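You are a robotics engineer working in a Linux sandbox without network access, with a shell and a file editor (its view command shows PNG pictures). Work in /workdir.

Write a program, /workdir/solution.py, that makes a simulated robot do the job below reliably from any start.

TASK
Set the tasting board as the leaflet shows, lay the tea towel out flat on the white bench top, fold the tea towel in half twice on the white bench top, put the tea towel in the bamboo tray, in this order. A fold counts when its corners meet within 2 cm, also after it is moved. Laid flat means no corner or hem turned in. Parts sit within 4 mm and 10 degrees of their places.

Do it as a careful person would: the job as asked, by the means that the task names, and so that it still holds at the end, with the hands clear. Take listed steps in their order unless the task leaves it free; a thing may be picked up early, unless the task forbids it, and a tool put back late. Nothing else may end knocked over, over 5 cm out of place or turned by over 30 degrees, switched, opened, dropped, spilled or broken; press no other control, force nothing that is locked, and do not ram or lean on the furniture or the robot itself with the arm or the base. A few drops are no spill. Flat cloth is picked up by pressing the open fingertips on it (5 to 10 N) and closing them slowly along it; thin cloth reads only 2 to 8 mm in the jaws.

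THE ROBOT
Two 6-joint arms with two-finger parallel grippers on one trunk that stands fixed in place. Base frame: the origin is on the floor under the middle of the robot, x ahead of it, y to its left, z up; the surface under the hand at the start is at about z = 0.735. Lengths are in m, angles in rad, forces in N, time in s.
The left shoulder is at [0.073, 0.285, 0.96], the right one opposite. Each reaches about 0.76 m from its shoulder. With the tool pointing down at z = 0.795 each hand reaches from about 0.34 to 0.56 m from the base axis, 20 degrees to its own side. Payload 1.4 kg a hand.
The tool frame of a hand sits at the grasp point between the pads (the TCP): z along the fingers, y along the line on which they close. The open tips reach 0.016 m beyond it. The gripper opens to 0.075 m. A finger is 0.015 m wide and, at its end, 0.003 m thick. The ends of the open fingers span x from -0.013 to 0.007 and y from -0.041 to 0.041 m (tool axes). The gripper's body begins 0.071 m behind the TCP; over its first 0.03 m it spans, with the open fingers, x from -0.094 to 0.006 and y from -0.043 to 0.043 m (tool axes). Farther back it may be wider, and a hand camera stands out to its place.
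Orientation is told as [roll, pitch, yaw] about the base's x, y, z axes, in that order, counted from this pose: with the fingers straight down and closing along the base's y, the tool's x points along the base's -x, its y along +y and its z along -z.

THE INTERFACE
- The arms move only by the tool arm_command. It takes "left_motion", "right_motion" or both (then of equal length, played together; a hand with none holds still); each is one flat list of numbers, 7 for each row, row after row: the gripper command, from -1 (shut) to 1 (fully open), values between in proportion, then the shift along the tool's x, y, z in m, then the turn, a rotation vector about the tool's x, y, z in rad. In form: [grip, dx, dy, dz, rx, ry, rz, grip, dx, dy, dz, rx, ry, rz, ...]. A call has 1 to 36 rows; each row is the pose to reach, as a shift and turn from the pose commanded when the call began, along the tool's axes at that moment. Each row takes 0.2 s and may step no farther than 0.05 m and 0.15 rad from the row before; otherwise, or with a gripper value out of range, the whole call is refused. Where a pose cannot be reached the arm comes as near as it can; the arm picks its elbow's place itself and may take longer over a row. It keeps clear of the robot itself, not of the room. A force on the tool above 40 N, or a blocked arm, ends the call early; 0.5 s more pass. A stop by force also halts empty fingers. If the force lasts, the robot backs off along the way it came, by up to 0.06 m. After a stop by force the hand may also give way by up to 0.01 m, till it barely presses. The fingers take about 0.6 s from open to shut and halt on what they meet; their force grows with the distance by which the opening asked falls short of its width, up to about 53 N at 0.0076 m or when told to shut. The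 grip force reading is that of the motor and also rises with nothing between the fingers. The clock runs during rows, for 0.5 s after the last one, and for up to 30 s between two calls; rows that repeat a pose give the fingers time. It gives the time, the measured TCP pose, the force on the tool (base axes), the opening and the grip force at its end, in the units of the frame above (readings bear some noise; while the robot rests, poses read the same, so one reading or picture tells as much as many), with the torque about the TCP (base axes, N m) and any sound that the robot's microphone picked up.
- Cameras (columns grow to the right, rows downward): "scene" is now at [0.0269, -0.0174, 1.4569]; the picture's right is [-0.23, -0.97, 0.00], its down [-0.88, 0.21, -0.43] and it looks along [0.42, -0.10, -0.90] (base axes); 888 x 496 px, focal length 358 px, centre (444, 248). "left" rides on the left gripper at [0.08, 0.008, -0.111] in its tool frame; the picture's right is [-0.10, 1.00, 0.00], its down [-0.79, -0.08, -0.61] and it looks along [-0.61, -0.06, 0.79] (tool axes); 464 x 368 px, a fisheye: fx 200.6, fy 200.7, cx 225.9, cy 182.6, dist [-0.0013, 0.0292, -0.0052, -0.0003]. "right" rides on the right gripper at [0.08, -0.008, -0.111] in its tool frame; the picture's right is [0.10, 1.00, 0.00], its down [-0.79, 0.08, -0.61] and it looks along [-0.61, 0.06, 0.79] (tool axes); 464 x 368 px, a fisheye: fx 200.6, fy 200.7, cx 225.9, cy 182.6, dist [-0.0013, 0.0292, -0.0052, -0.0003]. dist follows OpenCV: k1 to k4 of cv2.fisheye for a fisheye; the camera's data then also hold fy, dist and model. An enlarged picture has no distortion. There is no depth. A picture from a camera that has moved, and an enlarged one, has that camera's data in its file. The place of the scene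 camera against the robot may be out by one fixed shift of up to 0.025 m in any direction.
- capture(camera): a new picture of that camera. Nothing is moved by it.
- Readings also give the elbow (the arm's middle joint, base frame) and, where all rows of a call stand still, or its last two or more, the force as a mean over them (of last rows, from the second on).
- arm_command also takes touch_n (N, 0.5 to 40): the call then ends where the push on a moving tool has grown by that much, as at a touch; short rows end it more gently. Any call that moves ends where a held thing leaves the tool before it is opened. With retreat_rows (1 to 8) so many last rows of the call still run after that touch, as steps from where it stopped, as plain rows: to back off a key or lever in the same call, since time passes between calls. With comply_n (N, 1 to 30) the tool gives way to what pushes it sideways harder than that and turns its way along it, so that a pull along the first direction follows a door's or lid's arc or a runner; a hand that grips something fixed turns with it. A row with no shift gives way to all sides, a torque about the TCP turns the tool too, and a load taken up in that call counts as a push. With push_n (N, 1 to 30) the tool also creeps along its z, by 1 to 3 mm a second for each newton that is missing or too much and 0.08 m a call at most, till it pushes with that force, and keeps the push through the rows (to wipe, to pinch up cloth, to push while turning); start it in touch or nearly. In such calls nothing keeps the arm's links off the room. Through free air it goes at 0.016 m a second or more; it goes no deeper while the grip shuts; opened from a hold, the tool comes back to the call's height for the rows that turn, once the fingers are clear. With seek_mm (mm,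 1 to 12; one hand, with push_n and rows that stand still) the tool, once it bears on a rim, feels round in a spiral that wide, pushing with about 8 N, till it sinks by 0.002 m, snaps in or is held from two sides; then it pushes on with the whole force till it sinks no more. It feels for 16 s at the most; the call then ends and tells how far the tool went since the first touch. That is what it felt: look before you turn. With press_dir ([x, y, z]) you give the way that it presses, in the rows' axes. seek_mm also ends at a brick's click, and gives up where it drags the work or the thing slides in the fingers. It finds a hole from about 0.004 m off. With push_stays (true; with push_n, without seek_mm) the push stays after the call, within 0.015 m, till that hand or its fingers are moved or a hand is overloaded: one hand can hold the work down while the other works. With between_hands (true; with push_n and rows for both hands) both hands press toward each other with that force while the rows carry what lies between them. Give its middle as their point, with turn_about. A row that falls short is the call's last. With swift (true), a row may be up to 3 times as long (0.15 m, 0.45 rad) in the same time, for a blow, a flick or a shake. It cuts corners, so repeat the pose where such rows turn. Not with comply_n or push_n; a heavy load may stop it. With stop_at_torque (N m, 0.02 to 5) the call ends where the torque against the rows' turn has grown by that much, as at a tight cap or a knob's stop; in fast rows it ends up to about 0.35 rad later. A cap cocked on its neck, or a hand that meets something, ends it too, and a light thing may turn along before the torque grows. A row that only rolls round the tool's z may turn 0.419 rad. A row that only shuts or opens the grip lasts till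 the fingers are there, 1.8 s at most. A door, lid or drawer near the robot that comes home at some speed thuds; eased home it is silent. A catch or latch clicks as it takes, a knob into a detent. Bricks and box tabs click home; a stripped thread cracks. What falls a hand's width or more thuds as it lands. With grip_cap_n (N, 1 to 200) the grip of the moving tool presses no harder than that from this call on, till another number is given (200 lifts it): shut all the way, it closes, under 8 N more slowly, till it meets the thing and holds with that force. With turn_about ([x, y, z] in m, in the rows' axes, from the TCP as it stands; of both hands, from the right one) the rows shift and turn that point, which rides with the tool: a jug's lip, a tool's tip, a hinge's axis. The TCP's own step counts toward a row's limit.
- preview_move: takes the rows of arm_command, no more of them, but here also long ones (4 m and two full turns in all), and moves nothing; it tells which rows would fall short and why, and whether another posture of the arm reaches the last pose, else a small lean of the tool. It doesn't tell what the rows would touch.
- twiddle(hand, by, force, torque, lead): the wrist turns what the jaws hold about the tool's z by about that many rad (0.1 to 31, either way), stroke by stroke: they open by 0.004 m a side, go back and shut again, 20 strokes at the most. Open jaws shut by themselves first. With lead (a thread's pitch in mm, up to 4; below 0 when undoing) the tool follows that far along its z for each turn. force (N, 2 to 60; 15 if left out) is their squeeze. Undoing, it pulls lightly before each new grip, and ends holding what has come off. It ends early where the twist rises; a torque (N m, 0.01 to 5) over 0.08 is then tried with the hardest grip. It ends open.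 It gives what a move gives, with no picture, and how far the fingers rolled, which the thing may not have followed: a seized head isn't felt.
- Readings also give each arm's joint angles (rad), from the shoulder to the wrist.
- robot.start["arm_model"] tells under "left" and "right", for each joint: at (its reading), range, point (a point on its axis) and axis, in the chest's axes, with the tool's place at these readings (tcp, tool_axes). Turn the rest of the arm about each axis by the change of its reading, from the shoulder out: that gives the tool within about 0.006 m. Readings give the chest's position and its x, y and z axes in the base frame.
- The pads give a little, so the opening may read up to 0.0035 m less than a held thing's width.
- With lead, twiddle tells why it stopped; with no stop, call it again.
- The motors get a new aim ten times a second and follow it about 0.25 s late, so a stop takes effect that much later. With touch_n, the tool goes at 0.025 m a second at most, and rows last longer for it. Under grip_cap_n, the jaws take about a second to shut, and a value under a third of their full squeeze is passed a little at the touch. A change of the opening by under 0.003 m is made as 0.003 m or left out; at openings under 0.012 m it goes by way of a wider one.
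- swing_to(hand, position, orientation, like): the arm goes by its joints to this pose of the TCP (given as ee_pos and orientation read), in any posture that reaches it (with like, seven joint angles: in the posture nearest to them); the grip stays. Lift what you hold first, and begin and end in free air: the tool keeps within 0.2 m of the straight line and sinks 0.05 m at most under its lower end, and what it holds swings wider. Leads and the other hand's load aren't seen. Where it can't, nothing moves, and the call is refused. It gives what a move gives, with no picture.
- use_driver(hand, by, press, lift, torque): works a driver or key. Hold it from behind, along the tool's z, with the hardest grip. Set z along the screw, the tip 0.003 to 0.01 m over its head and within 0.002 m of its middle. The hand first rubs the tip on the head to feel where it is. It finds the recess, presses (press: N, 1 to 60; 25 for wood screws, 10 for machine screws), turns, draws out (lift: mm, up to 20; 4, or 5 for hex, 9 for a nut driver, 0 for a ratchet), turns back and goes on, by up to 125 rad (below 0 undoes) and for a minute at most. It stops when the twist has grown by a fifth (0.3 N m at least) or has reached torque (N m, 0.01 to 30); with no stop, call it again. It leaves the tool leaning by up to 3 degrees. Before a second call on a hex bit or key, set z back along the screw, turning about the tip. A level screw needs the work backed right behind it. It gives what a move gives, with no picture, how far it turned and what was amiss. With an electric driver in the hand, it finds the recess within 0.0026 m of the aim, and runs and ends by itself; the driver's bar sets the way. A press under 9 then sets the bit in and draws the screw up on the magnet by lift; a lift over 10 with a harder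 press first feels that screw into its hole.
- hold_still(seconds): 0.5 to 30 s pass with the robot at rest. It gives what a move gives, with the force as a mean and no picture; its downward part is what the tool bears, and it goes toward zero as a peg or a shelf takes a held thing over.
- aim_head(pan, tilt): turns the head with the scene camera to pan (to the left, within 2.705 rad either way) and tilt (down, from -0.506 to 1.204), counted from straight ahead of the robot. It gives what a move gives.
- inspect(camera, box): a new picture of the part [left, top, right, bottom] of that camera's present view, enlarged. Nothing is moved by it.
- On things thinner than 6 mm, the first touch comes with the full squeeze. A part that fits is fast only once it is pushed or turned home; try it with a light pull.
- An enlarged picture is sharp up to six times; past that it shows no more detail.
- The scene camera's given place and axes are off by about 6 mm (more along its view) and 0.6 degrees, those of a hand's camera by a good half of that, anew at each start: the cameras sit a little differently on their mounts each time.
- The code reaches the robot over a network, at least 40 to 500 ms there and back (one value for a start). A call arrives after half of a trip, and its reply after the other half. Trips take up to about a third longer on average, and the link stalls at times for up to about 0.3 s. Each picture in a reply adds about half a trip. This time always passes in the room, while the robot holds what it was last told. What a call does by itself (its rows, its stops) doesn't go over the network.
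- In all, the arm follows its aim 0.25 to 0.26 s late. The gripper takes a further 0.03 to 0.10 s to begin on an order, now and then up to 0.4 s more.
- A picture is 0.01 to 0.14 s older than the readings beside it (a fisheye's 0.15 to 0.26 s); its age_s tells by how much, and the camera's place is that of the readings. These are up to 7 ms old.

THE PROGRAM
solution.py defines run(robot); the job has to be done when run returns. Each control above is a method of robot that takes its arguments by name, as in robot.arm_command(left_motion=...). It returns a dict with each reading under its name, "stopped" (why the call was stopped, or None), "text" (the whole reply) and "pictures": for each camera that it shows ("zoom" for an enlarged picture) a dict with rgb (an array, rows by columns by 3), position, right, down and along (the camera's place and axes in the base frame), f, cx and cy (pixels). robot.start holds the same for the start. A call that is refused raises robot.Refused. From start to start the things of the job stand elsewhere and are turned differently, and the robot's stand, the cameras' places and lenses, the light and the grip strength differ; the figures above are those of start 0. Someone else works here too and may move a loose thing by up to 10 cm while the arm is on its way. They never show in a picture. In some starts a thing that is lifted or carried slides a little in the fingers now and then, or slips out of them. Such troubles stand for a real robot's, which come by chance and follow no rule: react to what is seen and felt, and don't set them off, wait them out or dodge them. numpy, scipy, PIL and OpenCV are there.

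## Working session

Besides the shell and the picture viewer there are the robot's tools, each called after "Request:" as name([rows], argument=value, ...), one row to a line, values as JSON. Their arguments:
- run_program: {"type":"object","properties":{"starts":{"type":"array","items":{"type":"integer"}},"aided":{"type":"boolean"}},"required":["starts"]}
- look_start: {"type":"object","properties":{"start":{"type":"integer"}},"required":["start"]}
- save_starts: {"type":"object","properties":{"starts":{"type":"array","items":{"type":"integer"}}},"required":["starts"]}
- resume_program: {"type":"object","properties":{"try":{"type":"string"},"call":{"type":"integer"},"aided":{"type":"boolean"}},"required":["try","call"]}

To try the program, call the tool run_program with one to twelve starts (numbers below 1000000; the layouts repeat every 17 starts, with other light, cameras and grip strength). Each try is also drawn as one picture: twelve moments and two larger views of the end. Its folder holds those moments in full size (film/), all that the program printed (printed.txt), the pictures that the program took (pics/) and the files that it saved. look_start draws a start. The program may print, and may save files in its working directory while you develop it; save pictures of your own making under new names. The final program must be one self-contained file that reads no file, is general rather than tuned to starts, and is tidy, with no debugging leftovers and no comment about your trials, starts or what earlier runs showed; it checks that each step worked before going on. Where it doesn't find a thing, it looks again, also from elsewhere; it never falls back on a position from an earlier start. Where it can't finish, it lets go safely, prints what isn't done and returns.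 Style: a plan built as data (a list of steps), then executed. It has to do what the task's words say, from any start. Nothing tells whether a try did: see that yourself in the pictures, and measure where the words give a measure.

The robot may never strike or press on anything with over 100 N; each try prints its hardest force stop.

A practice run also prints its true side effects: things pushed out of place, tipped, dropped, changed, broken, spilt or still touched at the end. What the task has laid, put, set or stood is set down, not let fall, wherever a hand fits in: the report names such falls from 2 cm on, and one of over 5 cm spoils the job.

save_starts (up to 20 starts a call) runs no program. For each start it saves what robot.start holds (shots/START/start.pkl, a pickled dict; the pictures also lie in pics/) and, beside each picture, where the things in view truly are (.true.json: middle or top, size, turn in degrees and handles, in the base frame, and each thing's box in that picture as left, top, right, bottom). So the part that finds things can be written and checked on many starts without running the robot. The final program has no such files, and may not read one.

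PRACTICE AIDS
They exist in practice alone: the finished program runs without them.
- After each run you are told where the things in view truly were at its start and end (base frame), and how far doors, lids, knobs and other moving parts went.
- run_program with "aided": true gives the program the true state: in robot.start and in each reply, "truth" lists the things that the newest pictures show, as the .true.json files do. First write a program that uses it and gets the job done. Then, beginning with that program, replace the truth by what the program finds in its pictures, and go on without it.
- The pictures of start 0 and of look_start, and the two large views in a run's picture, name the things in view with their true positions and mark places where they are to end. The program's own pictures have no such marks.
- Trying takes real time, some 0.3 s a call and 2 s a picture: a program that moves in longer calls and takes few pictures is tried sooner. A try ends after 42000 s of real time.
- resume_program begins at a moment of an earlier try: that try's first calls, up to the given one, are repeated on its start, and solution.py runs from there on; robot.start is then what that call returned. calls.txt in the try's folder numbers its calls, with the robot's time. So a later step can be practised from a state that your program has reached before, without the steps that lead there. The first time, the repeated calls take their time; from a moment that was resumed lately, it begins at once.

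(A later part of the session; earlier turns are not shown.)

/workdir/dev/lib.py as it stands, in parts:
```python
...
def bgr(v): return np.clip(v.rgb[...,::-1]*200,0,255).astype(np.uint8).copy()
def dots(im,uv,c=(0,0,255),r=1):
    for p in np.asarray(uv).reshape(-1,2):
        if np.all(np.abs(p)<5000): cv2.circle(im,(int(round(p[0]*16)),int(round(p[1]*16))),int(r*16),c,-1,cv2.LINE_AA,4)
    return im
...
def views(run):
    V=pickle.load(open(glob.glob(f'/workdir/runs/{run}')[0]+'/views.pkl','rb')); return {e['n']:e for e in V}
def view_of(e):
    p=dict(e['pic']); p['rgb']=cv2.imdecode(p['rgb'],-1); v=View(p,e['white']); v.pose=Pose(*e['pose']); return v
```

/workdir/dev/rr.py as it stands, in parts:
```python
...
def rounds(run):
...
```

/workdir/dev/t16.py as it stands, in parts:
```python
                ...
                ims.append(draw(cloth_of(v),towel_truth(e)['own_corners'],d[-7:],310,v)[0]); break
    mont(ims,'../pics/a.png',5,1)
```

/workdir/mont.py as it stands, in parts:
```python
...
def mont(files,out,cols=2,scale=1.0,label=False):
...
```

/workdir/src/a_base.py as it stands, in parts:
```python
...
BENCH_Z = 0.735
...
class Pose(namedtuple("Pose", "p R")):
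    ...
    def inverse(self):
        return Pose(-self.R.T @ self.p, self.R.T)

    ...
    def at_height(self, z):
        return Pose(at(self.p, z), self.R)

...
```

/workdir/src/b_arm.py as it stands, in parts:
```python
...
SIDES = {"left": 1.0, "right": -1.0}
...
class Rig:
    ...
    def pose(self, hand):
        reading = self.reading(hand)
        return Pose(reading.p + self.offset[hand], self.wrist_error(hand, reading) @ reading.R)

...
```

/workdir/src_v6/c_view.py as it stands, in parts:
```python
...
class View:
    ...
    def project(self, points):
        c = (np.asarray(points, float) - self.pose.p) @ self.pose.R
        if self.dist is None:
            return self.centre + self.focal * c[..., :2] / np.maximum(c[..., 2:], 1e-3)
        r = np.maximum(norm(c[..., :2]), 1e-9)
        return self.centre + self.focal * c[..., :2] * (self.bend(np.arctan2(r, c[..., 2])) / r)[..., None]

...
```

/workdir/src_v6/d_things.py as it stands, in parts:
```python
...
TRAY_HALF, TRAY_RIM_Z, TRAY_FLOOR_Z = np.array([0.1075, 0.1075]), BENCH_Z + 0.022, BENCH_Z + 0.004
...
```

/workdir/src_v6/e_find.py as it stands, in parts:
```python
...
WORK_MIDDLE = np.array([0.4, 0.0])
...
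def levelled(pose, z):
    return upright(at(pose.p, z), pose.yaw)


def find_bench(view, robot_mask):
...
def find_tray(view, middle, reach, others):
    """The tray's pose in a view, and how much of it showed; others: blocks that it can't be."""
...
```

```bash
cd /workdir/runs; for s in 208 217; do echo == $s; awk '/STEP fold the towel in half$/{f=1} f' 037_start$s/dbg.txt | grep -v "cloth seen\|hover\|survey\|PREVIEW ok" | cut -c1-230; done
```

```text
== 208
 502  498.9 STEP fold the towel in half
 505  498.9 TRUE look 0.98 0.746 [[582, 157, 737], [290, 147, 737], [290, -141, 738], [583, -126, 736]]
 505  498.9 crease pinches ('right', [0.438, -0.132], [-0.0, 0.12, -0.99], 1.58, 0.86) ('left', [0.436, 0.143], [0.0, -0.12, -0.99], -1.56, 0.85)
 505  498.9 lay plan 0.303 [0.415 0.01  0.74 ] [-1. -0. -0.] -0.0073
 518  518.9 pressed right -2.3493 [2.639 1.804 2.507] [-3.7, -1.3, 10.2]
 524  524.8 pressed right -2.7958 [-0.058 -0.635  2.71 ] [-1.2, -0.3, 9.5]
 533  533.5 pressed left -2.0625 [ 3.757 -0.802  1.657] [-0.3, 0.0, 9.9]
 539  539.4 pressed left -1.6776 [0.914 0.057 1.516] [-2.2, 0.4, 10.0]
 539  539.4 TRUE pressed 0.98 0.745 [[580, 159, 737], [290, 146, 737], [290, -141, 738], [583, -126, 736]] ('l', [437, 143, 737], 42.3) ('r', [438, -132, 739], 42.2)
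 541  545.9 TRUE shut 0.89 0.759 [[564, 161, 737], [304, 150, 738], [304, -140, 738], [563, -131, 736]] ('l', [439, 143, 737], 2.2) ('r', [440, -132, 738], 2.2)
 542  546.9 TRUE lifted 0.87 0.763 [[561, 159, 737], [302, 149, 738], [300, -139, 738], [559, -130, 736]] ('l', [438, 144, 752], 2.2) ('r', [438, -133, 750], 2.2)
 547  551.5 TRUE hung [0, 0] 0.1 0.905 [[425, 158, 757], [416, 151, 762], [419, -135, 758], [434, -130, 758]] ('l', [436, 142, 894], 2.2) ('r', [438, -132, 893], 2.2)
 549  555.5 TRUE ready 0.12 0.91 [[616, 155, 758], [605, 148, 761], [602, -137, 765], [615, -133, 774]] ('l', [611, 148, 888], 2.2) ('r', [613, -128, 892], 2.2)
 550  558.3 TRUE laid [[0.7, 0.13, -0.7], [0.71, -0.13, -0.7]] 0.52 0.753 [[539, 160, 737], [533, 157, 736], [535, -133, 736], [535, -127, 738]] ('l', [413, 147, 739], 2.2) ('r', [413, -128, 738], 2.0)
 552  560.6 TRUE opened 0.51 0.758 [[539, 160, 737], [533, 157, 736], [535, -133, 736], [535, -127, 738]] ('l', [418, 146, 744], 12.2) ('r', [419, -126, 743], 11.6)
 553  562.2 TRUE out 0.53 0.749 [[539, 160, 737], [533, 157, 736], [535, -133, 736], [535, -127, 738]] ('l', [371, 147, 749], 12.2) ('r', [374, -126, 750], 11.6)
 554  564.0 PRINT fold_once  0.53 [6 7] t=1289
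 554  564.0 STEP turn the towel lengthwise
 558  571.6 TRUE look 0.53 0.749 [[539, 160, 737], [533, 157, 736], [535, -133, 736], [535, -127, 738]]
 558  571.6 FOLDED 1 [0.301 0.145 0.297 0.14 ] [0.148 0.301 0.148 0.301] [0.002 0.002 0.005 0.004] 0.506
 558  571.6 lengthwise (0.0, 0.0) 0.0
 558  571.6 slide left 1.9204 -1.5482 [0.468 0.01 ] [0.43  0.009 0.752] -0.0021
 569  589.5 pressed left -0.5525 [-0.695 -3.683  1.5  ] [-4.1, 1.7, 8.5]
 569  589.5 TRUE pressed 0.53 0.749 [[539, 160, 737], [533, 157, 736], [534, -133, 736], [535, -127, 738]] ('l', [468, 7, 738], 75.0)
 570  595.0 TRUE slid [5.1, -4.6, 6.0] 0.5 0.749 [[591, -23, 737], [587, -18, 736], [302, -74, 736], [308, -73, 738]] ('l', [432, 2, 739], 75.0)
 571  596.6 PRINT turn_leng  0.51 [6 7] t=1347
 571  596.6 STEP fold the towel in half again
 575  604.0 TRUE look 0.51 0.749 [[590, -24, 737], [586, -18, 736], [302, -74, 736], [308, -73, 738]]
 575  604.0 FOLDED 1 [0.299 0.148 0.297 0.142] [0.15 0.3  0.15 0.3 ] [0.    0.002 0.004 0.003] 0.5129
 575  604.0 PREVIEW right hand would fall short: row 32, 33, 34, 35 (row 32: joint 6 at its end (1 is at the shoulder); short by 0.018 m and 2.967 rad; another posture of the arm reaches the last pose)
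 575  604.0 PREVIEW right hand would fall short: row 32, 33, 34, 35 (row 32: joint 6 at its end (1 is at the shoulder); short by 0.018 m and 2.967 rad; another posture of the arm reaches the last pose)
 575  604.0 PREVIEW right hand would fall short: row 32, 33, 34, 35 (row 32: joint 6 at its end (1 is at the shoulder); short by 0.018 m and 2.967 rad; another posture of the arm reaches the last pose)
 575  604.0 PREVIEW right hand would fall short: row 32, 33, 34, 35 (row 32: joint 6 at its end (1 is at the shoulder); short by 0.018 m and 2.967 rad; another posture of the arm reaches the last pose)
 575  604.0 PREVIEW right hand would fall short: row 32, 33, 34, 35 (row 32: joint 6 at its end (1 is at the shoulder); short by 0.018 m and 2.967 rad; another posture of the arm reaches the last pose)
 575  604.0 PREVIEW right hand would fall short: row 32, 33, 34, 35 (row 32: joint 6 at its end (1 is at the shoulder); short by 0.018 m and 2.967 rad; another posture of the arm reaches the last pose)
 575  604.0 PREVIEW right hand would fall short: row 32, 33, 34, 35 (row 32: joint 6 at its end (1 is at the shoulder); short by 0.018 m and 2.967 rad; another posture of the arm reaches the last pose)
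 575  604.0 PREVIEW right hand would fall short: row 32, 33, 34, 35 (row 32: joint 6 at its end (1 is at the shoulder); short by 0.018 m and 2.967 rad; another posture of the arm reaches the last pose)
 578  604.0 TRUE look 0.51 0.749 [[590, -24, 737], [586, -18, 736], [302, -74, 736], [308, -73, 738]]
 578  604.0 FOLDED 1 [0.299 0.149 0.297 0.142] [0.15 0.3  0.15 0.3 ] [0.001 0.002 0.004 0.003] 0.5129
 578  604.0 lengthwise (0.0, 0.0) 0.0
 578  604.0 slide left 1.9111 -0.162 [0.434 0.018] [0.43  0.01  0.752] -1.3879
 589  624.6 pressed left -0.44 [0.308 0.853 1.582] [-4.2, 2.7, 9.6]
 589  624.6 TRUE pressed 0.51 0.749 [[590, -24, 737], [586, -18, 736], [302, -74, 736], [308, -73, 738]] ('l', [434, 18, 739], 75.0)
 590  626.1 TRUE slid [4.8, -3.2, 7.2] 0.5 0.749 [[580, -53, 737], [576, -48, 736], [289, -60, 736], [295, -60, 738]] ('l', [432, 10, 739], 75.0)
 591  627.7 PRINT fold the towel in half again: the towel had to be moved within reach
 597  636.9 TRUE look 0.51 0.749 [[580, -53, 737], [576, -47, 736], [289, -59, 736], [295, -59, 738]]
 597  636.9 FOLDED 1 [0.302 0.148 0.296 0.143] [0.149 0.302 0.149 0.302] [0.001 0.003 0.003 0.002] 0.5152
 597  636.9 crease pinches ('right', [0.435, -0.041], [-0.01, 0.72, -0.7], 1.59, np.float64(-0.76)) ('left', [0.432, 0.074], [0.01, -0.58, -0.81], -1.55, 0.73)
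 597  636.9 lay plan 0.8346 [ 0.415 -0.01   0.742] [-1. -0. -0.] -0.0197
 610  656.0 pressed right -0.5538 [ 0.292 -2.229  0.   ] [-1.3, 0.2, 11.6]
 616  662.2 pressed left 1.2296 [ 1.9    0.466 -0.159] [-0.3, 0.1, 13.1]
 616  662.2 TRUE pressed 0.51 0.748 [[579, -53, 737], [576, -47, 736], [289, -59, 736], [295, -59, 738]] ('l', [434, 74, 737], 71.6) ('r', [435, -43, 737], 69.5)
 618  674.1 TRUE shut 0.39 0.768 [[549, -55, 738], [547, -49, 736], [323, -61, 736], [345, -62, 738]] ('l', [436, 71, 737], 3.7) ('r', [437, -39, 736], 3.6)
 619  675.3 TRUE lifted 0.39 0.778 [[548, -53, 738], [546, -47, 736], [322, -62, 736], [343, -64, 738]] ('l', [434, 71, 749], 3.7) ('r', [435, -39, 749], 3.6)
 624  679.7 TRUE hung [0, 0] 0.07 0.908 [[447, -57, 766], [446, -49, 763], [428, -58, 762], [421, -62, 779]] ('l', [432, 72, 879], 3.7) ('r', [435, -38, 881], 3.6)
 626  684.4 TRUE ready 0.08 0.907 [[630, -79, 767], [631, -71, 764], [609, -81, 758], [600, -88, 777]] ('l', [613, 43, 879], 3.6) ('r', [610, -64, 876], 3.6)
 627  687.2 TRUE laid [[0.48, 0.73, -0.49], [0.57, -0.6, -0.56]] 0.25 0.77 [[518, -87, 743], [519, -82, 737], [516, -90, 738], [494, -97, 739]] ('l', [412, 44, 742], 3.6) ('r', [411, -66, 740], 3.6)
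 629  689.8 TRUE opened 0.25 0.777 [[518, -88, 743], [520, -83, 737], [517, -90, 738], [495, -97, 739]] ('l', [418, 44, 748], 14.3) ('r', [417, -64, 746], 13.9)
 630  691.4 TRUE out 0.27 0.762 [[515, -88, 744], [520, -82, 738], [517, -90, 738], [495, -97, 739]] ('l', [370, 47, 751], 14.3) ('r', [371, -65, 751], 13.9)
 631  693.4 PRINT fold_agai  0.27 [22 23 29] t=1626
 631  693.4 STEP turn the towel to the tray
 635  700.6 TRUE look 0.27 0.762 [[515, -88, 744], [520, -82, 738], [517, -90, 738], [495, -97, 739]]
 635  700.6 FOLDED 2 [0.149 0.148 0.159 0.15 ] [0.159 0.158 0.159 0.158] [0.002 0.002 0.011 0.001] 0.2718
 635  700.6 slide right 1.8718 -1.4801 [ 0.454 -0.017] [0.423 0.026 0.753] 1.483
 646  717.5 pressed right 4.4948 [-0.705 -0.514 -3.041] [0.9, 0.8, 9.8]
 646  717.5 TRUE pressed 0.27 0.762 [[515, -88, 747], [519, -83, 741], [516, -90, 738], [495, -97, 739]] ('r', [453, -18, 736], 74.8)
 647  723.0 TRUE slid [-4.3, -4.7, 7.1] 0.27 0.762 [[340, -31, 747], [346, -37, 742], [338, -35, 738], [334, -13, 739]] ('r', [424, 24, 736], 74.8)
 648  724.8 PRINT turn_to_t  0.28 [22 23 28] t=1688
 648  724.8 STEP put the towel in the tray
 652  731.4 TRUE look 0.28 0.762 [[340, -32, 744], [345, -37, 738], [338, -34, 738], [333, -12, 739]]
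 652  731.4 FOLDED 2 [0.15  0.153 0.174 0.15 ] [0.17  0.153 0.17  0.153] [0.002 0.004 0.014 0.004] 0.2856
 661  746.4 TRUE down [-0.078  0.848  1.185] [-2.2, 1.7, 6.0] 0.28 0.762 [[340, -32, 744], [345, -37, 738], [338, -34, 738], [333, -12, 739]] ('l', [437, 102, 748], 28.9)
 662  747.4 TRUE round [-2.278 -0.452  2.5  ] [-1.7, 0.4, -1.8] 0.28 0.762 [[340, -32, 744], [345, -37, 738], [338, -34, 738], [333, -12, 739]] ('l', [435, 100, 749], 29.2)
 663  748.8 TRUE round [ -6.378 -18.452   2.5  ] [4.5, 1.3, -2.5] 0.28 0.762 [[340, -32, 744], [345, -37, 738], [338, -34, 738], [333, -12, 739]] ('l', [431, 82, 749], 29.2)
 664  750.3 TRUE round [-11.778 -43.252   3.   ] [1.5, 0.7, -1.3] 0.27 0.762 [[337, -53, 744], [343, -58, 738], [335, -55, 738], [330, -34, 739]] ('l', [426, 57, 750], 29.2)
 666  751.4 view 0
 668  754.1 TRUE shut 0.27 0.763 [[337, -55, 745], [342, -60, 738], [335, -57, 738], [330, -36, 739]] ('l', [428, 65, 745], 3.1)
 669  761.1 TRUE laid 0.26 0.764 [[347, 260, 748], [355, 255, 743], [347, 256, 743], [344, 264, 740]] ('l', [408, 388, 752], 3.1)
 671  763.7 TRUE opened 0.26 0.762 [[347, 259, 748], [355, 254, 743], [347, 255, 743], [343, 263, 740]] ('l', [406, 382, 753], 14.1)
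 672  765.5 TRUE out 0.27 0.756 [[347, 259, 749], [355, 254, 743], [347, 255, 743], [343, 263, 741]] ('l', [406, 406, 792], 14.1)
 673  767.1 PRINT put_in_tr  0.27 [10 11 15] t=1786
 673  767.1 STEP check the towel in the tray
 677  771.3 TRUE look 0.27 0.756 [[347, 259, 749], [355, 254, 743], [347, 255, 743], [343, 263, 741]]
 677  771.3 FOLDED 2 [0.151 0.157 0.165 0.149] [0.155 0.162 0.155 0.162] [0.003 0.005 0.009 0.004] 0.283
 677  771.3 TRAY [[-0.084, 0.078], [-0.075, -0.077], [0.086, -0.067], [0.078, 0.088]]
 677  771.3 PRINT check_tra  0.27 [10 11 15] t=1791
 677  771.3 STEP take the hands clear
 677  771.3 PRINT finish  0.27 [10 11 15] t=1791
== 217
 570  803.4 STEP fold the towel in half
 573  803.4 TRUE look 0.95 0.75 [[316, 97, 739], [349, -191, 736], [614, -191, 736], [609, 101, 743]]
 573  803.4 crease pinches ('right', [0.472, -0.179], [0.0, 0.0, -1.0], 1.59, 0.84) ('left', [0.468, 0.104], [0.0, -0.12, -0.99], -1.56, 0.86)
 573  803.4 lay plan 0.2884 [ 0.42  -0.035  0.74 ] [-1. -0. -0.] -0.0143
 592  835.5 pressed right -3.0551 [ 0.655 -0.32   3.588] [-1.9, 1.0, 10.4]
 601  846.2 pressed left -0.9861 [2.052 0.131 1.575] [0.2, -1.4, 9.5]
 601  846.2 TRUE pressed 0.95 0.75 [[316, 97, 739], [349, -191, 736], [614, -191, 736], [609, 101, 743]] ('l', [470, 104, 738], 42.9) ('r', [473, -179, 739], 42.8)
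 603  851.1 TRUE shut 0.85 0.751 [[336, 100, 740], [368, -191, 736], [597, -194, 736], [596, 99, 742]] ('l', [470, 104, 737], 2.3) ('r', [472, -180, 739], 2.5)
 604  852.5 TRUE lifted 0.86 0.758 [[335, 100, 740], [368, -191, 736], [597, -193, 736], [595, 100, 743]] ('l', [468, 105, 748], 2.3) ('r', [472, -181, 750], 2.5)
 609  857.7 TRUE hung [0, 0] 0.08 0.901 [[471, 103, 755], [473, -190, 759], [472, -191, 754], [489, 98, 761]] ('l', [467, 103, 892], 2.3) ('r', [473, -178, 893], 2.5)
 611  862.6 TRUE ready 0.15 0.899 [[629, 102, 754], [629, -184, 756], [630, -189, 757], [663, 94, 768]] ('l', [620, 104, 895], 2.3) ('r', [620, -175, 893], 2.3)
 612  865.5 TRUE laid [[0.75, 0.01, -0.67], [0.74, -0.13, -0.66]] 0.51 0.747 [[573, 100, 736], [562, -192, 736], [563, -196, 737], [569, 98, 745]] ('l', [430, 103, 752], 2.3) ('r', [429, -174, 749], 2.3)
 614  868.6 TRUE opened 0.51 0.748 [[573, 100, 736], [562, -192, 736], [563, -195, 737], [571, 97, 745]] ('l', [435, 103, 757], 11.6) ('r', [434, -174, 755], 12.0)
 615  870.3 TRUE out 0.52 0.745 [[573, 100, 736], [562, -192, 736], [564, -195, 737], [571, 97, 745]] ('l', [388, 106, 759], 11.6) ('r', [388, -176, 758], 12.0)
 616  872.3 PRINT fold_once  0.52 [ 4 10] t=2252
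 616  872.3 STEP turn the towel lengthwise
 620  879.9 TRUE look 0.52 0.745 [[573, 100, 736], [562, -192, 736], [564, -195, 737], [571, 97, 745]]
 620  879.9 FOLDED 1 [0.299 0.151 0.302 0.151] [0.155 0.302 0.155 0.302] [0.003 0.001 0.005 0.004] 0.5364
 620  879.9 lengthwise (0.0, 0.0) 0.0
 620  879.9 slide right 1.9247 1.6054 [ 0.498 -0.038] [ 0.45  -0.034  0.752] -0.0393
 631  900.5 pressed right -2.3575 [-1.095 -0.281  3.673] [0.1, -1.3, 9.5]
 631  900.5 TRUE pressed 0.52 0.745 [[574, 100, 736], [562, -192, 736], [564, -195, 737], [571, 98, 745]] ('r', [497, -38, 741], 74.9)
 632  906.5 TRUE slid [3.7, 2.6, 6.7] 0.5 0.746 [[304, 5, 736], [591, 44, 736], [594, 45, 737], [307, 2, 745]] ('r', [452, -36, 741], 75.0)
 633  908.2 PRINT turn_leng  0.51 [ 3 10] t=2342
 633  908.2 STEP fold the towel in half again
 637  915.6 TRUE look 0.51 0.745 [[304, 5, 736], [591, 44, 736], [594, 45, 737], [307, 2, 745]]
 637  915.6 FOLDED 1 [0.298 0.144 0.306 0.146] [0.148 0.308 0.148 0.308] [0.002 0.001 0.007 0.003] 0.52
 637  915.6 PREVIEW right hand would fall short: row 31, 32, 33, 34, 35 (row 31: joint 6 at its end (1 is at the shoulder); short by 0.016 m and 2.827 rad; another posture of the arm reaches the last pose)
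 637  915.6 PREVIEW right hand would fall short: row 31, 32, 33, 34, 35 (row 31: joint 6 at its end (1 is at the shoulder); short by 0.016 m and 2.827 rad; another posture of the arm reaches the last pose)
 637  915.6 PREVIEW right hand would fall short: row 31, 32, 33, 34, 35 (row 31: joint 6 at its end (1 is at the shoulder); short by 0.016 m and 2.827 rad; another posture of the arm reaches the last pose)
 637  915.6 PREVIEW right hand would fall short: row 31, 32, 33, 34, 35 (row 31: joint 6 at its end (1 is at the shoulder); short by 0.016 m and 2.827 rad; another posture of the arm reaches the last pose)
 637  915.6 PREVIEW right hand would fall short: row 31, 32, 33, 34, 35 (row 31: joint 6 at its end (1 is at the shoulder); short by 0.016 m and 2.827 rad; another posture of the arm reaches the last pose)
 637  915.6 PREVIEW right hand would fall short: row 31, 32, 33, 34, 35 (row 31: joint 6 at its end (1 is at the shoulder); short by 0.016 m and 2.827 rad; another posture of the arm reaches the last pose)
 637  915.6 PREVIEW right hand would fall short: row 31, 32, 33, 34, 35 (row 31: joint 6 at its end (1 is at the shoulder); short by 0.016 m and 2.827 rad; another posture of the arm reaches the last pose)
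 637  915.6 PREVIEW right hand would fall short: row 31, 32, 33, 34, 35 (row 31: joint 6 at its end (1 is at the shoulder); short by 0.016 m and 2.827 rad; another posture of the arm reaches the last pose)
 640  915.6 TRUE look 0.51 0.745 [[304, 5, 736], [591, 44, 736], [594, 45, 737], [307, 2, 745]]
 640  915.6 FOLDED 1 [0.298 0.144 0.306 0.146] [0.148 0.308 0.148 0.308] [0.002 0.001 0.006 0.003] 0.5199
 640  915.6 lengthwise (0.0, 0.0) 0.0
 640  915.6 slide right 1.8632 -0.1562 [ 0.46  -0.038] [ 0.45  -0.035  0.752] 1.7194
 651  942.5 pressed right -1.8224 [0.248 1.314 3.614] [-4.7, -2.6, 9.0]
 651  942.5 TRUE pressed 0.51 0.745 [[304, 5, 736], [591, 44, 736], [594, 45, 737], [307, 2, 745]] ('r', [460, -37, 741], 75.0)
 652  944.5 TRUE slid [-0.1, -0.5, 8.1] 0.5 0.745 [[305, 24, 736], [595, 26, 736], [597, 27, 738], [308, 21, 745]] ('r', [452, -36, 742], 74.9)
 653  946.2 PRINT fold the towel in half again: the towel had to be moved within reach
 659  955.9 TRUE look 0.5 0.745 [[305, 24, 736], [595, 26, 736], [597, 27, 738], [308, 21, 745]]
 659  955.9 FOLDED 1 [0.299 0.148 0.304 0.146] [0.15  0.305 0.15  0.305] [0.002 0.001 0.006 0.003] 0.524
 659  955.9 crease pinches ('right', [0.454, -0.101], [-0.01, 0.72, -0.7], 1.59, 0.61) ('left', [0.452, 0.016], [0.01, -0.58, -0.81], -1.55, 0.74)
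 659  955.9 lay plan 0.8417 [ 0.465 -0.055  0.742] [-1. -0. -0.] -0.0163
 672  979.0 pressed right -5.8034 [-0.812  1.776  0.1  ] [-2.9, 0.2, 13.6]
 681  991.4 pressed left 2.5011 [ 0.614 -2.3    0.035] [0.4, -1.2, 10.5]
 681  991.4 TRUE pressed 0.51 0.745 [[304, 24, 736], [596, 29, 736], [599, 29, 738], [307, 21, 745]] ('l', [453, 13, 737], 61.5) ('r', [454, -98, 737], 60.1)
 682  996.4 STOP stopped in row 9 (left hand): the held thing left the tool; the commanded pose i ('l', [0.455, 0.013, 0.758], [0.8, 0.2, -0.9]) ('r', [0.457, -0.1, 0.759], [-0.5, -0.1, 0.2]) gap -0.005
 683  998.3 STOP stopped in row 3 (right hand): the held thing left the tool; the commanded pose  ('l', [0.454, 0.012, 0.758], [1.3, -0.2, 0.4]) ('r', [0.46, -0.099, 0.759], [-0.4, -0.4, 2.4]) gap -0.006
 685 1000.7 TRUE shut 0.41 0.767 [[327, 18, 736], [577, 20, 737], [569, 26, 736], [335, 17, 746]] ('l', [451, 12, 737], 3.4) ('r', [457, -97, 737], 3.8)
 686 1002.0 TRUE lifted 0.42 0.775 [[323, 18, 736], [572, 18, 737], [564, 23, 737], [331, 17, 745]] ('l', [450, 10, 749], 3.4) ('r', [454, -97, 747], 3.8)
 691 1007.3 TRUE hung [0, 0] 0.07 0.907 [[441, 18, 748], [461, 8, 745], [452, 28, 766], [421, 21, 765]] ('l', [453, 13, 880], 3.4) ('r', [453, -96, 880], 3.8)
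 693 1012.8 TRUE ready 0.08 0.896 [[668, 5, 742], [688, 1, 746], [682, 21, 768], [621, 4, 764]] ('l', [661, 0, 883], 3.4) ('r', [658, -111, 874], 3.6)
 694 1015.8 TRUE laid [[0.51, 0.71, -0.48], [0.59, -0.6, -0.54]] 0.25 0.758 [[603, -7, 742], [606, -14, 746], [588, 4, 737], [586, 6, 736]] ('l', [467, -3, 753], 3.5) ('r', [467, -112, 748], 3.8)
 696 1018.9 TRUE opened 0.26 0.758 [[606, -5, 741], [609, -11, 746], [590, 6, 737], [588, 8, 736]] ('l', [471, -1, 757], 13.8) ('r', [472, -114, 754], 13.5)
 697 1020.6 TRUE out 0.27 0.753 [[606, -5, 742], [609, -11, 746], [590, 6, 737], [588, 8, 736]] ('l', [423, 6, 757], 13.8) ('r', [423, -119, 754], 13.5)
 698 1022.8 PRINT fold_agai  0.27 [23 27 30] t=2783
 698 1022.8 STEP turn the towel to the tray
 704 1032.2 TRUE look 0.27 0.753 [[606, -5, 742], [609, -11, 746], [590, 6, 737], [588, 8, 736]]
 704 1032.2 FOLDED 2 [0.148 0.143 0.151 0.169] [0.166 0.15  0.166 0.15 ] [0.003 0.003 0.    0.017] 0.2722
 704 1032.2 slide right 1.8477 -1.5376 [ 0.526 -0.055] [ 0.471 -0.013  0.753] 1.5446
 715 1052.3 pressed right 1.554 [-0.643 -0.76   0.087] [2.3, 1.3, 8.7]
 715 1052.3 TRUE pressed 0.26 0.753 [[605, -6, 743], [608, -12, 747], [589, 5, 737], [588, 8, 736]] ('r', [526, -56, 739], 73.5)
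 716 1058.3 TRUE slid [1.6, -1.4, 8.1] 0.27 0.753 [[510, -127, 743], [503, -129, 747], [523, -113, 737], [527, -112, 736]] ('r', [469, -21, 740], 73.5)
 717 1060.2 PRINT turn_to_t  0.27 [23 27 30] t=2867
 717 1060.2 STEP put the towel in the tray
 721 1066.6 TRUE look 0.27 0.753 [[509, -129, 742], [502, -130, 747], [522, -115, 738], [525, -114, 736]]
 721 1066.6 FOLDED 2 [0.151 0.147 0.155 0.167] [0.156 0.166 0.156 0.166] [0.    0.004 0.003 0.015] 0.2789
 730 1084.5 TRUE down [-1.881  1.297 -2.   ] [-1.7, 0.3, 7.8] 0.27 0.753 [[509, -129, 742], [502, -130, 747], [522, -115, 738], [525, -114, 736]] ('l', [486, 56, 745], 28.5)
 731 1085.4 TRUE round [-2.381 -1.703  2.6  ] [1.9, -0.3, -0.9] 0.27 0.753 [[509, -129, 742], [502, -130, 747], [522, -115, 738], [525, -114, 736]] ('l', [485, 53, 750], 28.9)
 732 1087.0 TRUE round [ -2.881 -16.503   4.1  ] [3.9, -1.6, -2.8] 0.27 0.753 [[509, -129, 742], [502, -130, 747], [522, -115, 738], [525, -114, 736]] ('l', [485, 38, 751], 28.9)
 733 1088.8 TRUE round [ -8.481 -43.703   5.5  ] [-1.0, 1.1, 0.9] 0.27 0.753 [[506, -139, 742], [499, -141, 747], [520, -125, 737], [523, -124, 736]] ('l', [479, 11, 752], 28.9)
 735 1090.0 view 0
 737 1093.3 TRUE shut 0.26 0.758 [[507, -139, 742], [500, -140, 746], [521, -124, 737], [523, -123, 736]] ('l', [482, 16, 748], 2.9)
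 738 1100.5 TRUE laid 0.25 0.769 [[534, 193, 747], [527, 190, 752], [543, 209, 742], [543, 205, 740]] ('l', [471, 347, 753], 2.9)
 740 1103.5 TRUE opened 0.26 0.763 [[534, 193, 747], [527, 190, 752], [543, 210, 742], [543, 205, 740]] ('l', [467, 341, 754], 13.7)
 741 1105.5 TRUE out 0.27 0.758 [[534, 194, 747], [527, 191, 752], [543, 210, 742], [543, 205, 740]] ('l', [466, 366, 792], 13.7)
 742 1107.2 PRINT put_in_tr  0.27 [19 24 27] t=3008
 742 1107.2 STEP check the towel in the tray
 746 1111.6 TRUE look 0.27 0.758 [[534, 194, 747], [527, 191, 752], [543, 210, 742], [543, 205, 740]]
 746 1111.6 FOLDED 2 [0.15  0.149 0.158 0.162] [0.161 0.158 0.161 0.158] [0.003 0.003 0.001 0.013] 0.2798
 746 1111.6 TRAY [[-0.072, 0.077], [-0.073, -0.084], [0.085, -0.085], [0.086, 0.076]]
 746 1111.6 PRINT check_tra  0.27 [19 24 27] t=3014
 746 1111.6 STEP take the hands clear
 746 1111.6 PRINT finish  0.27 [19 24 27] t=3014
```

```bash
cd /workdir/dev; cat t40.py; echo -----; cat t41.py; echo ----; cat t16.py | head -30; echo ----; cat lib.py; sed -n 1,117p ../src/d_things.py
```

```text
from t16 import *
import rr,os,lib
out=[]
for run in sys.argv[1:]:
    V=views(run); R=rr.rounds('/workdir/runs/'+run)
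    for r in R:
        if 'shut' not in r['g'] or r['before']['open']<0.7: continue
        c=cloth_of(view_of(V[r['before']['n']])); m=r['g']['pressed']
        for h in SIDES:
            ks=[k for k in V if r['n']<k<=m['n'] and V[k]['cam']==h]; res=[]
            for k in (ks[0],ks[-1]):
                e=V[k]; v=view_of(e); T=Pose(*e['tools'][h]); w=e['state'][h+'_gripper_width']
                spot=T([0,0,0.016])[:2]; edge=c.edge_near(spot,0.32); known=upright(at(spot,c.chart.z))
                hid=v.covered([T(cl) for cl in finger_clouds(w)],2).astype(np.float32)+opened((v.light<0.3)&~is_cloth(v),2)
                f=fit_pose([v],lambda eye,_:[edge],known,[0.006,0.006,0.003,0.04,0.04,0.02],[0.014,0.009,0.005,0.003],[hid],near=0.002)
                T2=known@f.pose.inverse()@T
                res+=[np.degrees(T.R[2,1]),np.degrees(T2.R[2,1]),f.share,(tips_of(T2)[2]-tips_of(T)[2])*1e3]
            out.append((run[-3:],r['n'],h[0],r['act'][:4],r['ins'],round(r['g']['shut']['w'][h]*1e3,1),round(float(np.arccos(-T.R[2,2])),1),round(tool_yaw(T),1),*np.round(res,1)))
            print(*out[-1],'MISS' if out[-1][5]<0.7 else '')
-----
from t16 import *
import rr,os,lib
out=[]
for run in sys.argv[1:]:
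    V=views(run); R=rr.rounds('/workdir/runs/'+run); D={h:[] for h in SIDES}
    for r in R:
        if 'shut' not in r['g']: continue
        m=r['g']['pressed']; c=None
        for h in SIDES:
            miss=r['g']['shut']['w'][h]<0.0007; res=[np.nan]*8
            if r['before']['open']>=0.72:
                c=c or cloth_of(view_of(V[r['before']['n']]))
                ks=[k for k in V if r['n']<k<=m['n'] and V[k]['cam']==h]; res=[]
                for k in (ks[0],ks[-1]):
                    e=V[k]; v=view_of(e); T=Pose(*e['tools'][h]); w=e['state'][h+'_gripper_width']
                    spot=T([0,0,0.016])[:2]; edge=c.edge_near(spot,0.32); known=upright(at(spot,c.chart.z))
                    hid=v.covered([T(cl) for cl in finger_clouds(w)],2).astype(np.float32)+opened((v.light<0.3)&~is_cloth(v),2)
                    f=fit_pose([v],lambda eye,_:[edge],known,[0.006,0.006,0.003,0.04,0.04,0.02],[0.014,0.009,0.005,0.003],[hid],near=0.002)
                    d=np.linalg.solve(wrist_axes(h,T).T,-rotvec(f.pose.R)); res+=[*np.degrees(d[:2]),f.share,np.degrees((f.pose.R.T@T.R)[2,1])]
            D[h].append([miss,np.arccos(-m['tools'][h][1][2,2]),tool_yaw(Pose(*m['tools'][h])),*res])
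    pickle.dump(D,open(f'/tmp/tilt_{run}.pkl','wb'))
    for h in SIDES:
        A=np.array(D[h],float); B=A[A[:,5]>0.55]
        if len(B): print(run[-3:],h[0],f"miss {int(A[:,0].sum())}/{len(A)} n={len(B)} hover j4,j5 %.1f %.1f (sd %.1f %.1f)  pressed %.1f %.1f (sd %.1f %.1f)"%(*np.median(B[:,3:5],0),*B[:,3:5].std(0),*np.median(B[:,7:9],0),*B[:,7:9].std(0)),flush=True)
----
from lib import *
def cloth_of(v):
    px=np.argwhere(blobs(opened(is_cloth(v),2),100)[0])[::20,::-1]
    return Cloth(v,v.on_level(px,BENCH_Z))
def draw(c,C=None,label='',size=380,view=None):
    im=np.clip(c.chart.draw(view,view.rgb)[...,::-1]*250,0,255).astype(np.uint8); n=im.shape[0]; k=size/n
    im=np.ascontiguousarray(cv2.resize(im,(size,size),interpolation=cv2.INTER_AREA if k<1 else cv2.INTER_LINEAR).transpose(1,0,2)[::-1,::-1])
    px=lambda p:(size-1-c.chart.cells(p)*k)[...,::-1]
    for q in c.corners():
        u=px(q.point).astype(int); col=(0,0,255) if q.trust>0.4 else (255,0,0)
        cv2.circle(im,tuple(u.tolist()),2,col,-1)
        if q.trust>0.08: cv2.putText(im,f'{q.trust*100:.0f}',(int(u[0])+4,int(u[1])-4),0,.45,col,1)
    if C is not None:
        for i,u in enumerate(px(np.array(C)).astype(int)): cv2.putText(im,'abcd'[i],(int(u[0])-4,int(u[1])+4),0,.5,(0,200,255),2)
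    cv2.putText(im,label,(3,14),0,.45,(0,0,0),1); return im,px
def towel_truth(e):
    t=[x for x in e['truth'] or [] if x['name']=='tea towel' and 'own_corners' in x]; return t[0] if t else None
if __name__=='__main__':
    ims=[]
    for run in ['010_start2','010_start5','010_start16']:
        V=views(run); L=[int(l.split()[0]) for l in open(f'/workdir/runs/{run}/dbg.txt') if 'TRUE look' in l]
        for k in L[:2]:
            v=view_of(V[k]); ims.append(draw(cloth_of(v),towel_truth(V[k])['own_corners'],f'{run} {k}',310,v)[0])
    for d in sorted(glob.glob('/workdir/runs/008_*')):
        L=pickle.load(open(d+'/log.pkl','rb')); w=L and View(L[0]['pic']).white
        for e in L[1:]:
            if e['cam']!='scene' and 'zoom' not in e['cam']: continue
            v=View(e['pic'],w)
            if is_cloth(v).mean()>0.15 and not is_cloth(v)[:,0].any():
                ims.append(draw(cloth_of(v),towel_truth(e)['own_corners'],d[-7:],310,v)[0]); break
----
import glob as _g
def dbg(*a): print('   #',*[np.round(x,4) if isinstance(x,(float,np.ndarray,np.floating)) else x for x in a])
for _f in sorted(_g.glob('/workdir/src/*.py')):
    exec(compile(open(_f).read(),_f,'exec'))
import pickle,sys,glob
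sys.path.insert(0,'/workdir')
from mont import mont
np.set_printoptions(precision=4,suppress=True,linewidth=170)
def bgr(v): return np.clip(v.rgb[...,::-1]*200,0,255).astype(np.uint8).copy()
def dots(im,uv,c=(0,0,255),r=1):
    for p in np.asarray(uv).reshape(-1,2):
        if np.all(np.abs(p)<5000): cv2.circle(im,(int(round(p[0]*16)),int(round(p[1]*16))),int(r*16),c,-1,cv2.LINE_AA,4)
    return im
def tr(e,name): return [t for t in e['truth'] if t['name']==name and 'centre' in t]
def views(run):
    V=pickle.load(open(glob.glob(f'/workdir/runs/{run}')[0]+'/views.pkl','rb')); return {e['n']:e for e in V}
def view_of(e):
    p=dict(e['pic']); p['rgb']=cv2.imdecode(p['rgb'],-1); v=View(p,e['white']); v.pose=Pose(*e['pose']); return v
# ---------------------------------------------------------------- the things

# The board's own axes: origin in the middle of its top, the cup row on the -y side.
BOARD_HALF, BOARD_THICK, SEAT_DEPTH = np.array([0.1, 0.075]), 0.016, 0.005
BOARD_Z = BENCH_Z + BOARD_THICK
POT_SEAT = np.array([0.0, 0.036])
CUP_SEATS = np.array([[-0.0673, -0.0405], [0.0, -0.0405], [0.0673, -0.0405]])
POT_SEAT_RADIUS, CUP_SEAT_RADIUS = 0.0228, 0.0158
TRAY_HALF, TRAY_RIM_Z, TRAY_FLOOR_Z = np.array([0.1075, 0.1075]), BENCH_Z + 0.022, BENCH_Z + 0.004
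BENCH_HALF = np.array([0.36, 0.6])


def slab_edges(eye, half, thick, corner=0.006, measure="warm"):
    """The outline of a slab whose top is at its origin."""
    edges = []
    for axis, sign in itertools.product((0, 1), (-1, 1)):
        out = sign * np.eye(3)[axis]
        along = np.cross(UP, out)
        foot = -thick if eye @ out > half[axis] else 0.0
        run = np.linspace(-1, 1, 30)[:, None] * (half[1 - axis] - corner)
        edges.append(Edge(out * half[axis] + run * along + UP * foot,
                          np.tile(along, (30, 1)), np.tile(out, (30, 1)), measure, 0.03))
    return edges


def board_edges(eye, reach):
    edges = slab_edges(eye, BOARD_HALF, BOARD_THICK)
    if reach < 0.005:
        edges.append(ring(POT_SEAT_RADIUS, 0.0, "-light", 0.012, POT_SEAT))
        edges += [ring(CUP_SEAT_RADIUS, 0.0, "-light", 0.012, seat, 36) for seat in CUP_SEATS]
    return edges


def tray_edges(eye, reach):
    return slab_edges(eye, TRAY_HALF, TRAY_RIM_Z - BENCH_Z, 0.02)


def bench_edges(eye, reach):
    """The bench's outline; for the finer fits only its near part, which the camera sees best."""
    edges = slab_edges(eye, BENCH_HALF, 0.025, 0.02, "-green")
    return edges if reach > 0.035 else [part_of(edge, norm((edge.points - eye)[:, :2]) < 0.8) for edge in edges
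                                        if norm((edge.points - eye)[:, :2]).min() < 0.8]


def turned(profile):
    """Points on the round body with this profile of (radius, height), given in mm."""
    circle = heading(np.arange(90) * 2 * np.pi / 90)
    return np.concatenate([lifted(circle * r / 1000, z / 1000) for r, z in profile])


def tube(knots):
    """Balls (x, y, z, radius) along a line of (x, z, radius), given in mm."""
    knots = np.array(knots) / 1000
    steps = np.linspace(0, len(knots) - 1, 4 * len(knots))
    x, z, radius = (np.interp(steps, np.arange(len(knots)), column) for column in knots.T)
    return np.stack([x, 0 * x, z, radius], 1)


# A part's own axes: origin in the middle of its foot; the pot's spout points along -x.
CUP_BODY = turned([(14.5, 0), (22, 18), (24.3, 26), (25, 35)])
POT_BODY = turned([(21.4, 0), (27, 14), (29, 21), (29, 33), (26.3, 42), (21.1, 48)])
LID_BODY = turned([(16.6, 0), (22, 7), (22, 9.3), (6.5, 25), (3, 27)])
POT_LIMBS = np.concatenate([
    tube([(28, 39.5, 3.2), (39.7, 41, 3.2), (46, 37, 3.2), (47.8, 29, 3.2), (46, 23, 3.2), (41.6, 20.3, 3.2), (30, 19, 3.2)]),
    tube([(-29, 20.5, 5.5), (-41.7, 26, 4.5), (-46, 33, 4), (-49.3, 41, 3.2)])])
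CUP_MOUTH, POT_MOUTH = 0.0225, 0.0191


def cup_edges(eye, reach):
    return [ring(CUP_MOUTH, 0.0334, "glaze", 0.012, count=96)]


def pot_edges(eye, reach):
    edges = [silhouette(eye, POT_BODY, "red", 0.04)]
    if reach < 0.005:
        edges.append(ring(POT_MOUTH, 0.048, "-light", 0.012))
    return edges


def lid_edges(eye, reach):
    return [silhouette(eye, LID_BODY, "red", 0.04)]


def seated_pot_edges(eye, reach):
    return [part_of(edge, edge.points[:, 2] > 0.01) for edge in pot_edges(eye, reach)]


def seated_lid_edges(eye, reach):
    """The far side of the lid's outline, and the dark band round its rim on the near side."""
    far, band, toward = lid_edges(eye, reach)[0], ring(0.022, 0.0093, "light", 0.015), at(unit(eye[:2]), 0)
    return [part_of(far, far.outward @ toward < 0), part_of(band, band.outward @ toward > 0.3)]


# held_at: the height at which the pads hold it; sunk: how far up the fingers that lies from their tips.
# drop, play: how deep its seat is, and how far off the middle it still goes in.
Kind = namedtuple("Kind", "name body edges seated_edges radius height width held_at sunk drop play")
CUP = Kind("cup", CUP_BODY, cup_edges, cup_edges, 0.025, 0.035, 0.049, 0.028, 0.009, SEAT_DEPTH, 0.0011)
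POT = Kind("teapot", POT_BODY, pot_edges, seated_pot_edges, 0.029, 0.048, 0.057, 0.027, 0.011, SEAT_DEPTH, 0.0011)
LID = Kind("lid", LID_BODY, lid_edges, seated_lid_edges, 0.022, 0.027, 0.0125, 0.022, 0.005, 0.007, 0.0016)


def finger_clouds(opening):
    """Points round each finger, in the tool's axes."""
    cloud = np.array([(x, opening / 2 + y, TIP - back) for back in (0.0, 0.06)
                      for x in (0.0065, -0.0065 - back) for y in (0.0, 0.0034 + 0.17 * back)])
    return [cloud, cloud * [1, -1, 1]]


def finger_edges(opening):
    """The two edges that taper toward each fingertip, in the tool's axes."""
    back, edges = np.linspace(0.002, 0.017, 16)[:, None], []
    for side in (-1, 1):
        for start, way, outward in (([-0.0065, 0.0004, TIP], [-1, 0, -1], -1), ([0.0065, 0.0034, TIP], [0, 0.17, -1], 1)):
            start, way = (start + np.array([0, opening / 2, 0])) * [1, side, 1], np.array(way) * [1, side, 1]
            edges.append(Edge(start + back * way, np.tile(unit(way), (16, 1)),
                              np.tile([0, side * outward, 0], (16, 1)), "-light", 0.05))
    return edges
```

```bash
cd /workdir/dev; cat > t43.py <<'E'
from t16 import *
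import rr,os,lib
_d=lib.dbg
def world(V,n):
    k=max(k for k in V if k<=n and V[k]['cam']=='scene' and V[k]['pic'].get('f',0)<400 and V[k]['pic']['f']>300); v=view_of(V[k])
    class R: pass
    tray,score=find_tray(v,WORK_MIDDLE,0.75,[])
    return v,levelled(tray,BENCH_Z),find_bench(v,np.zeros(v.light.shape,bool))
if __name__=='__main__':
  ims=[]
  for run in sys.argv[1:]:
    V=views(run); R=[r for r in rr.rounds('/workdir/runs/'+run) if 'shut' in r['g']]
    sv,tray,bench=world(V,R[0]['n'])
    for r in (R[0],R[len(R)//2],R[-1]):
        m=r['g']['pressed']
        for h in SIDES:
            k=[k for k in V if r['n']<k<=m['n'] and V[k]['cam']==h][0]; v=view_of(V[k]); im=bgr(v)
            for P,es in((tray.at_height(TRAY_RIM_Z),tray_edges),(bench,bench_edges)):
                for e in es(P.inverse()(v.pose.p),0.05): dots(im,v.project(P(e.points)))
            cv2.putText(im,f'{run[-3:]} {k} {h}',(5,15),0,.5,(0,0,255),1); ims.append(im)
  mont(ims,'../pics/a.png',4,0.8)
E
grep -n "def find_bench" -A25 ../src/e_find.py; python3 t43.py 037_start204 037_start206
```

```text
44:def find_bench(view, robot_mask):
45-    chart = Chart(WORK_MIDDLE, 1.1, 0.008)
46-    top = chart.draw(view, (is_bare(view) | is_cloth(view) | is_wood(view)) & ~robot_mask) > 0.5
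47-    green = chart.draw(view, (view.green > 0.03) & ~is_cloth(view) & ~robot_mask) > 0.5
48-    evidence = sum(blobs(opened(top, 2), 1)[:1]) - 3.0 * opened(green, 4)
49-    rough, score = find_slab(chart, evidence, BENCH_HALF, np.radians(np.arange(-90, 90, 3)), 0.0)
50-    if score < 0.2:
51-        raise Trouble("the white bench top isn't in view")
52-    bench = fit_pose([view], bench_edges, rough, [0.05, 0.05, 0, 0, 0, 0.15], [0.06, 0.04, 0.03, 0.02, 0.01],
53-                     [robot_mask.astype(np.float32)]).pose
54-    return upright(bench.p, bench.yaw + np.pi * (bench.R[:, 0] @ bench.p < 0))
55-
56-
57-def wood_evidence(view, chart):
58-    return chart.draw(view, np.where(is_wood(view), 1.0, -1.0 * is_bare(view)))
59-
60-
61-def not_board(view):
62-    """What may hide the board: the dark hand, clay, glaze and cloth."""
63-    dark = (view.light < 0.5) & (view.warm < 0.07)
64-    return grown(opened(dark & (view.light < 0.33) | is_clay(view) | (view.green > 0.03), 1), 1).astype(np.float32)
65-
66-
67-def board_in_scene(rig, view, tray):
68-    """The board's pose by the scene camera, its real height as that camera sees it, and the enlarged picture."""
69-    chart = Chart(WORK_MIDDLE, 0.65, 0.005, BOARD_Z)
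```

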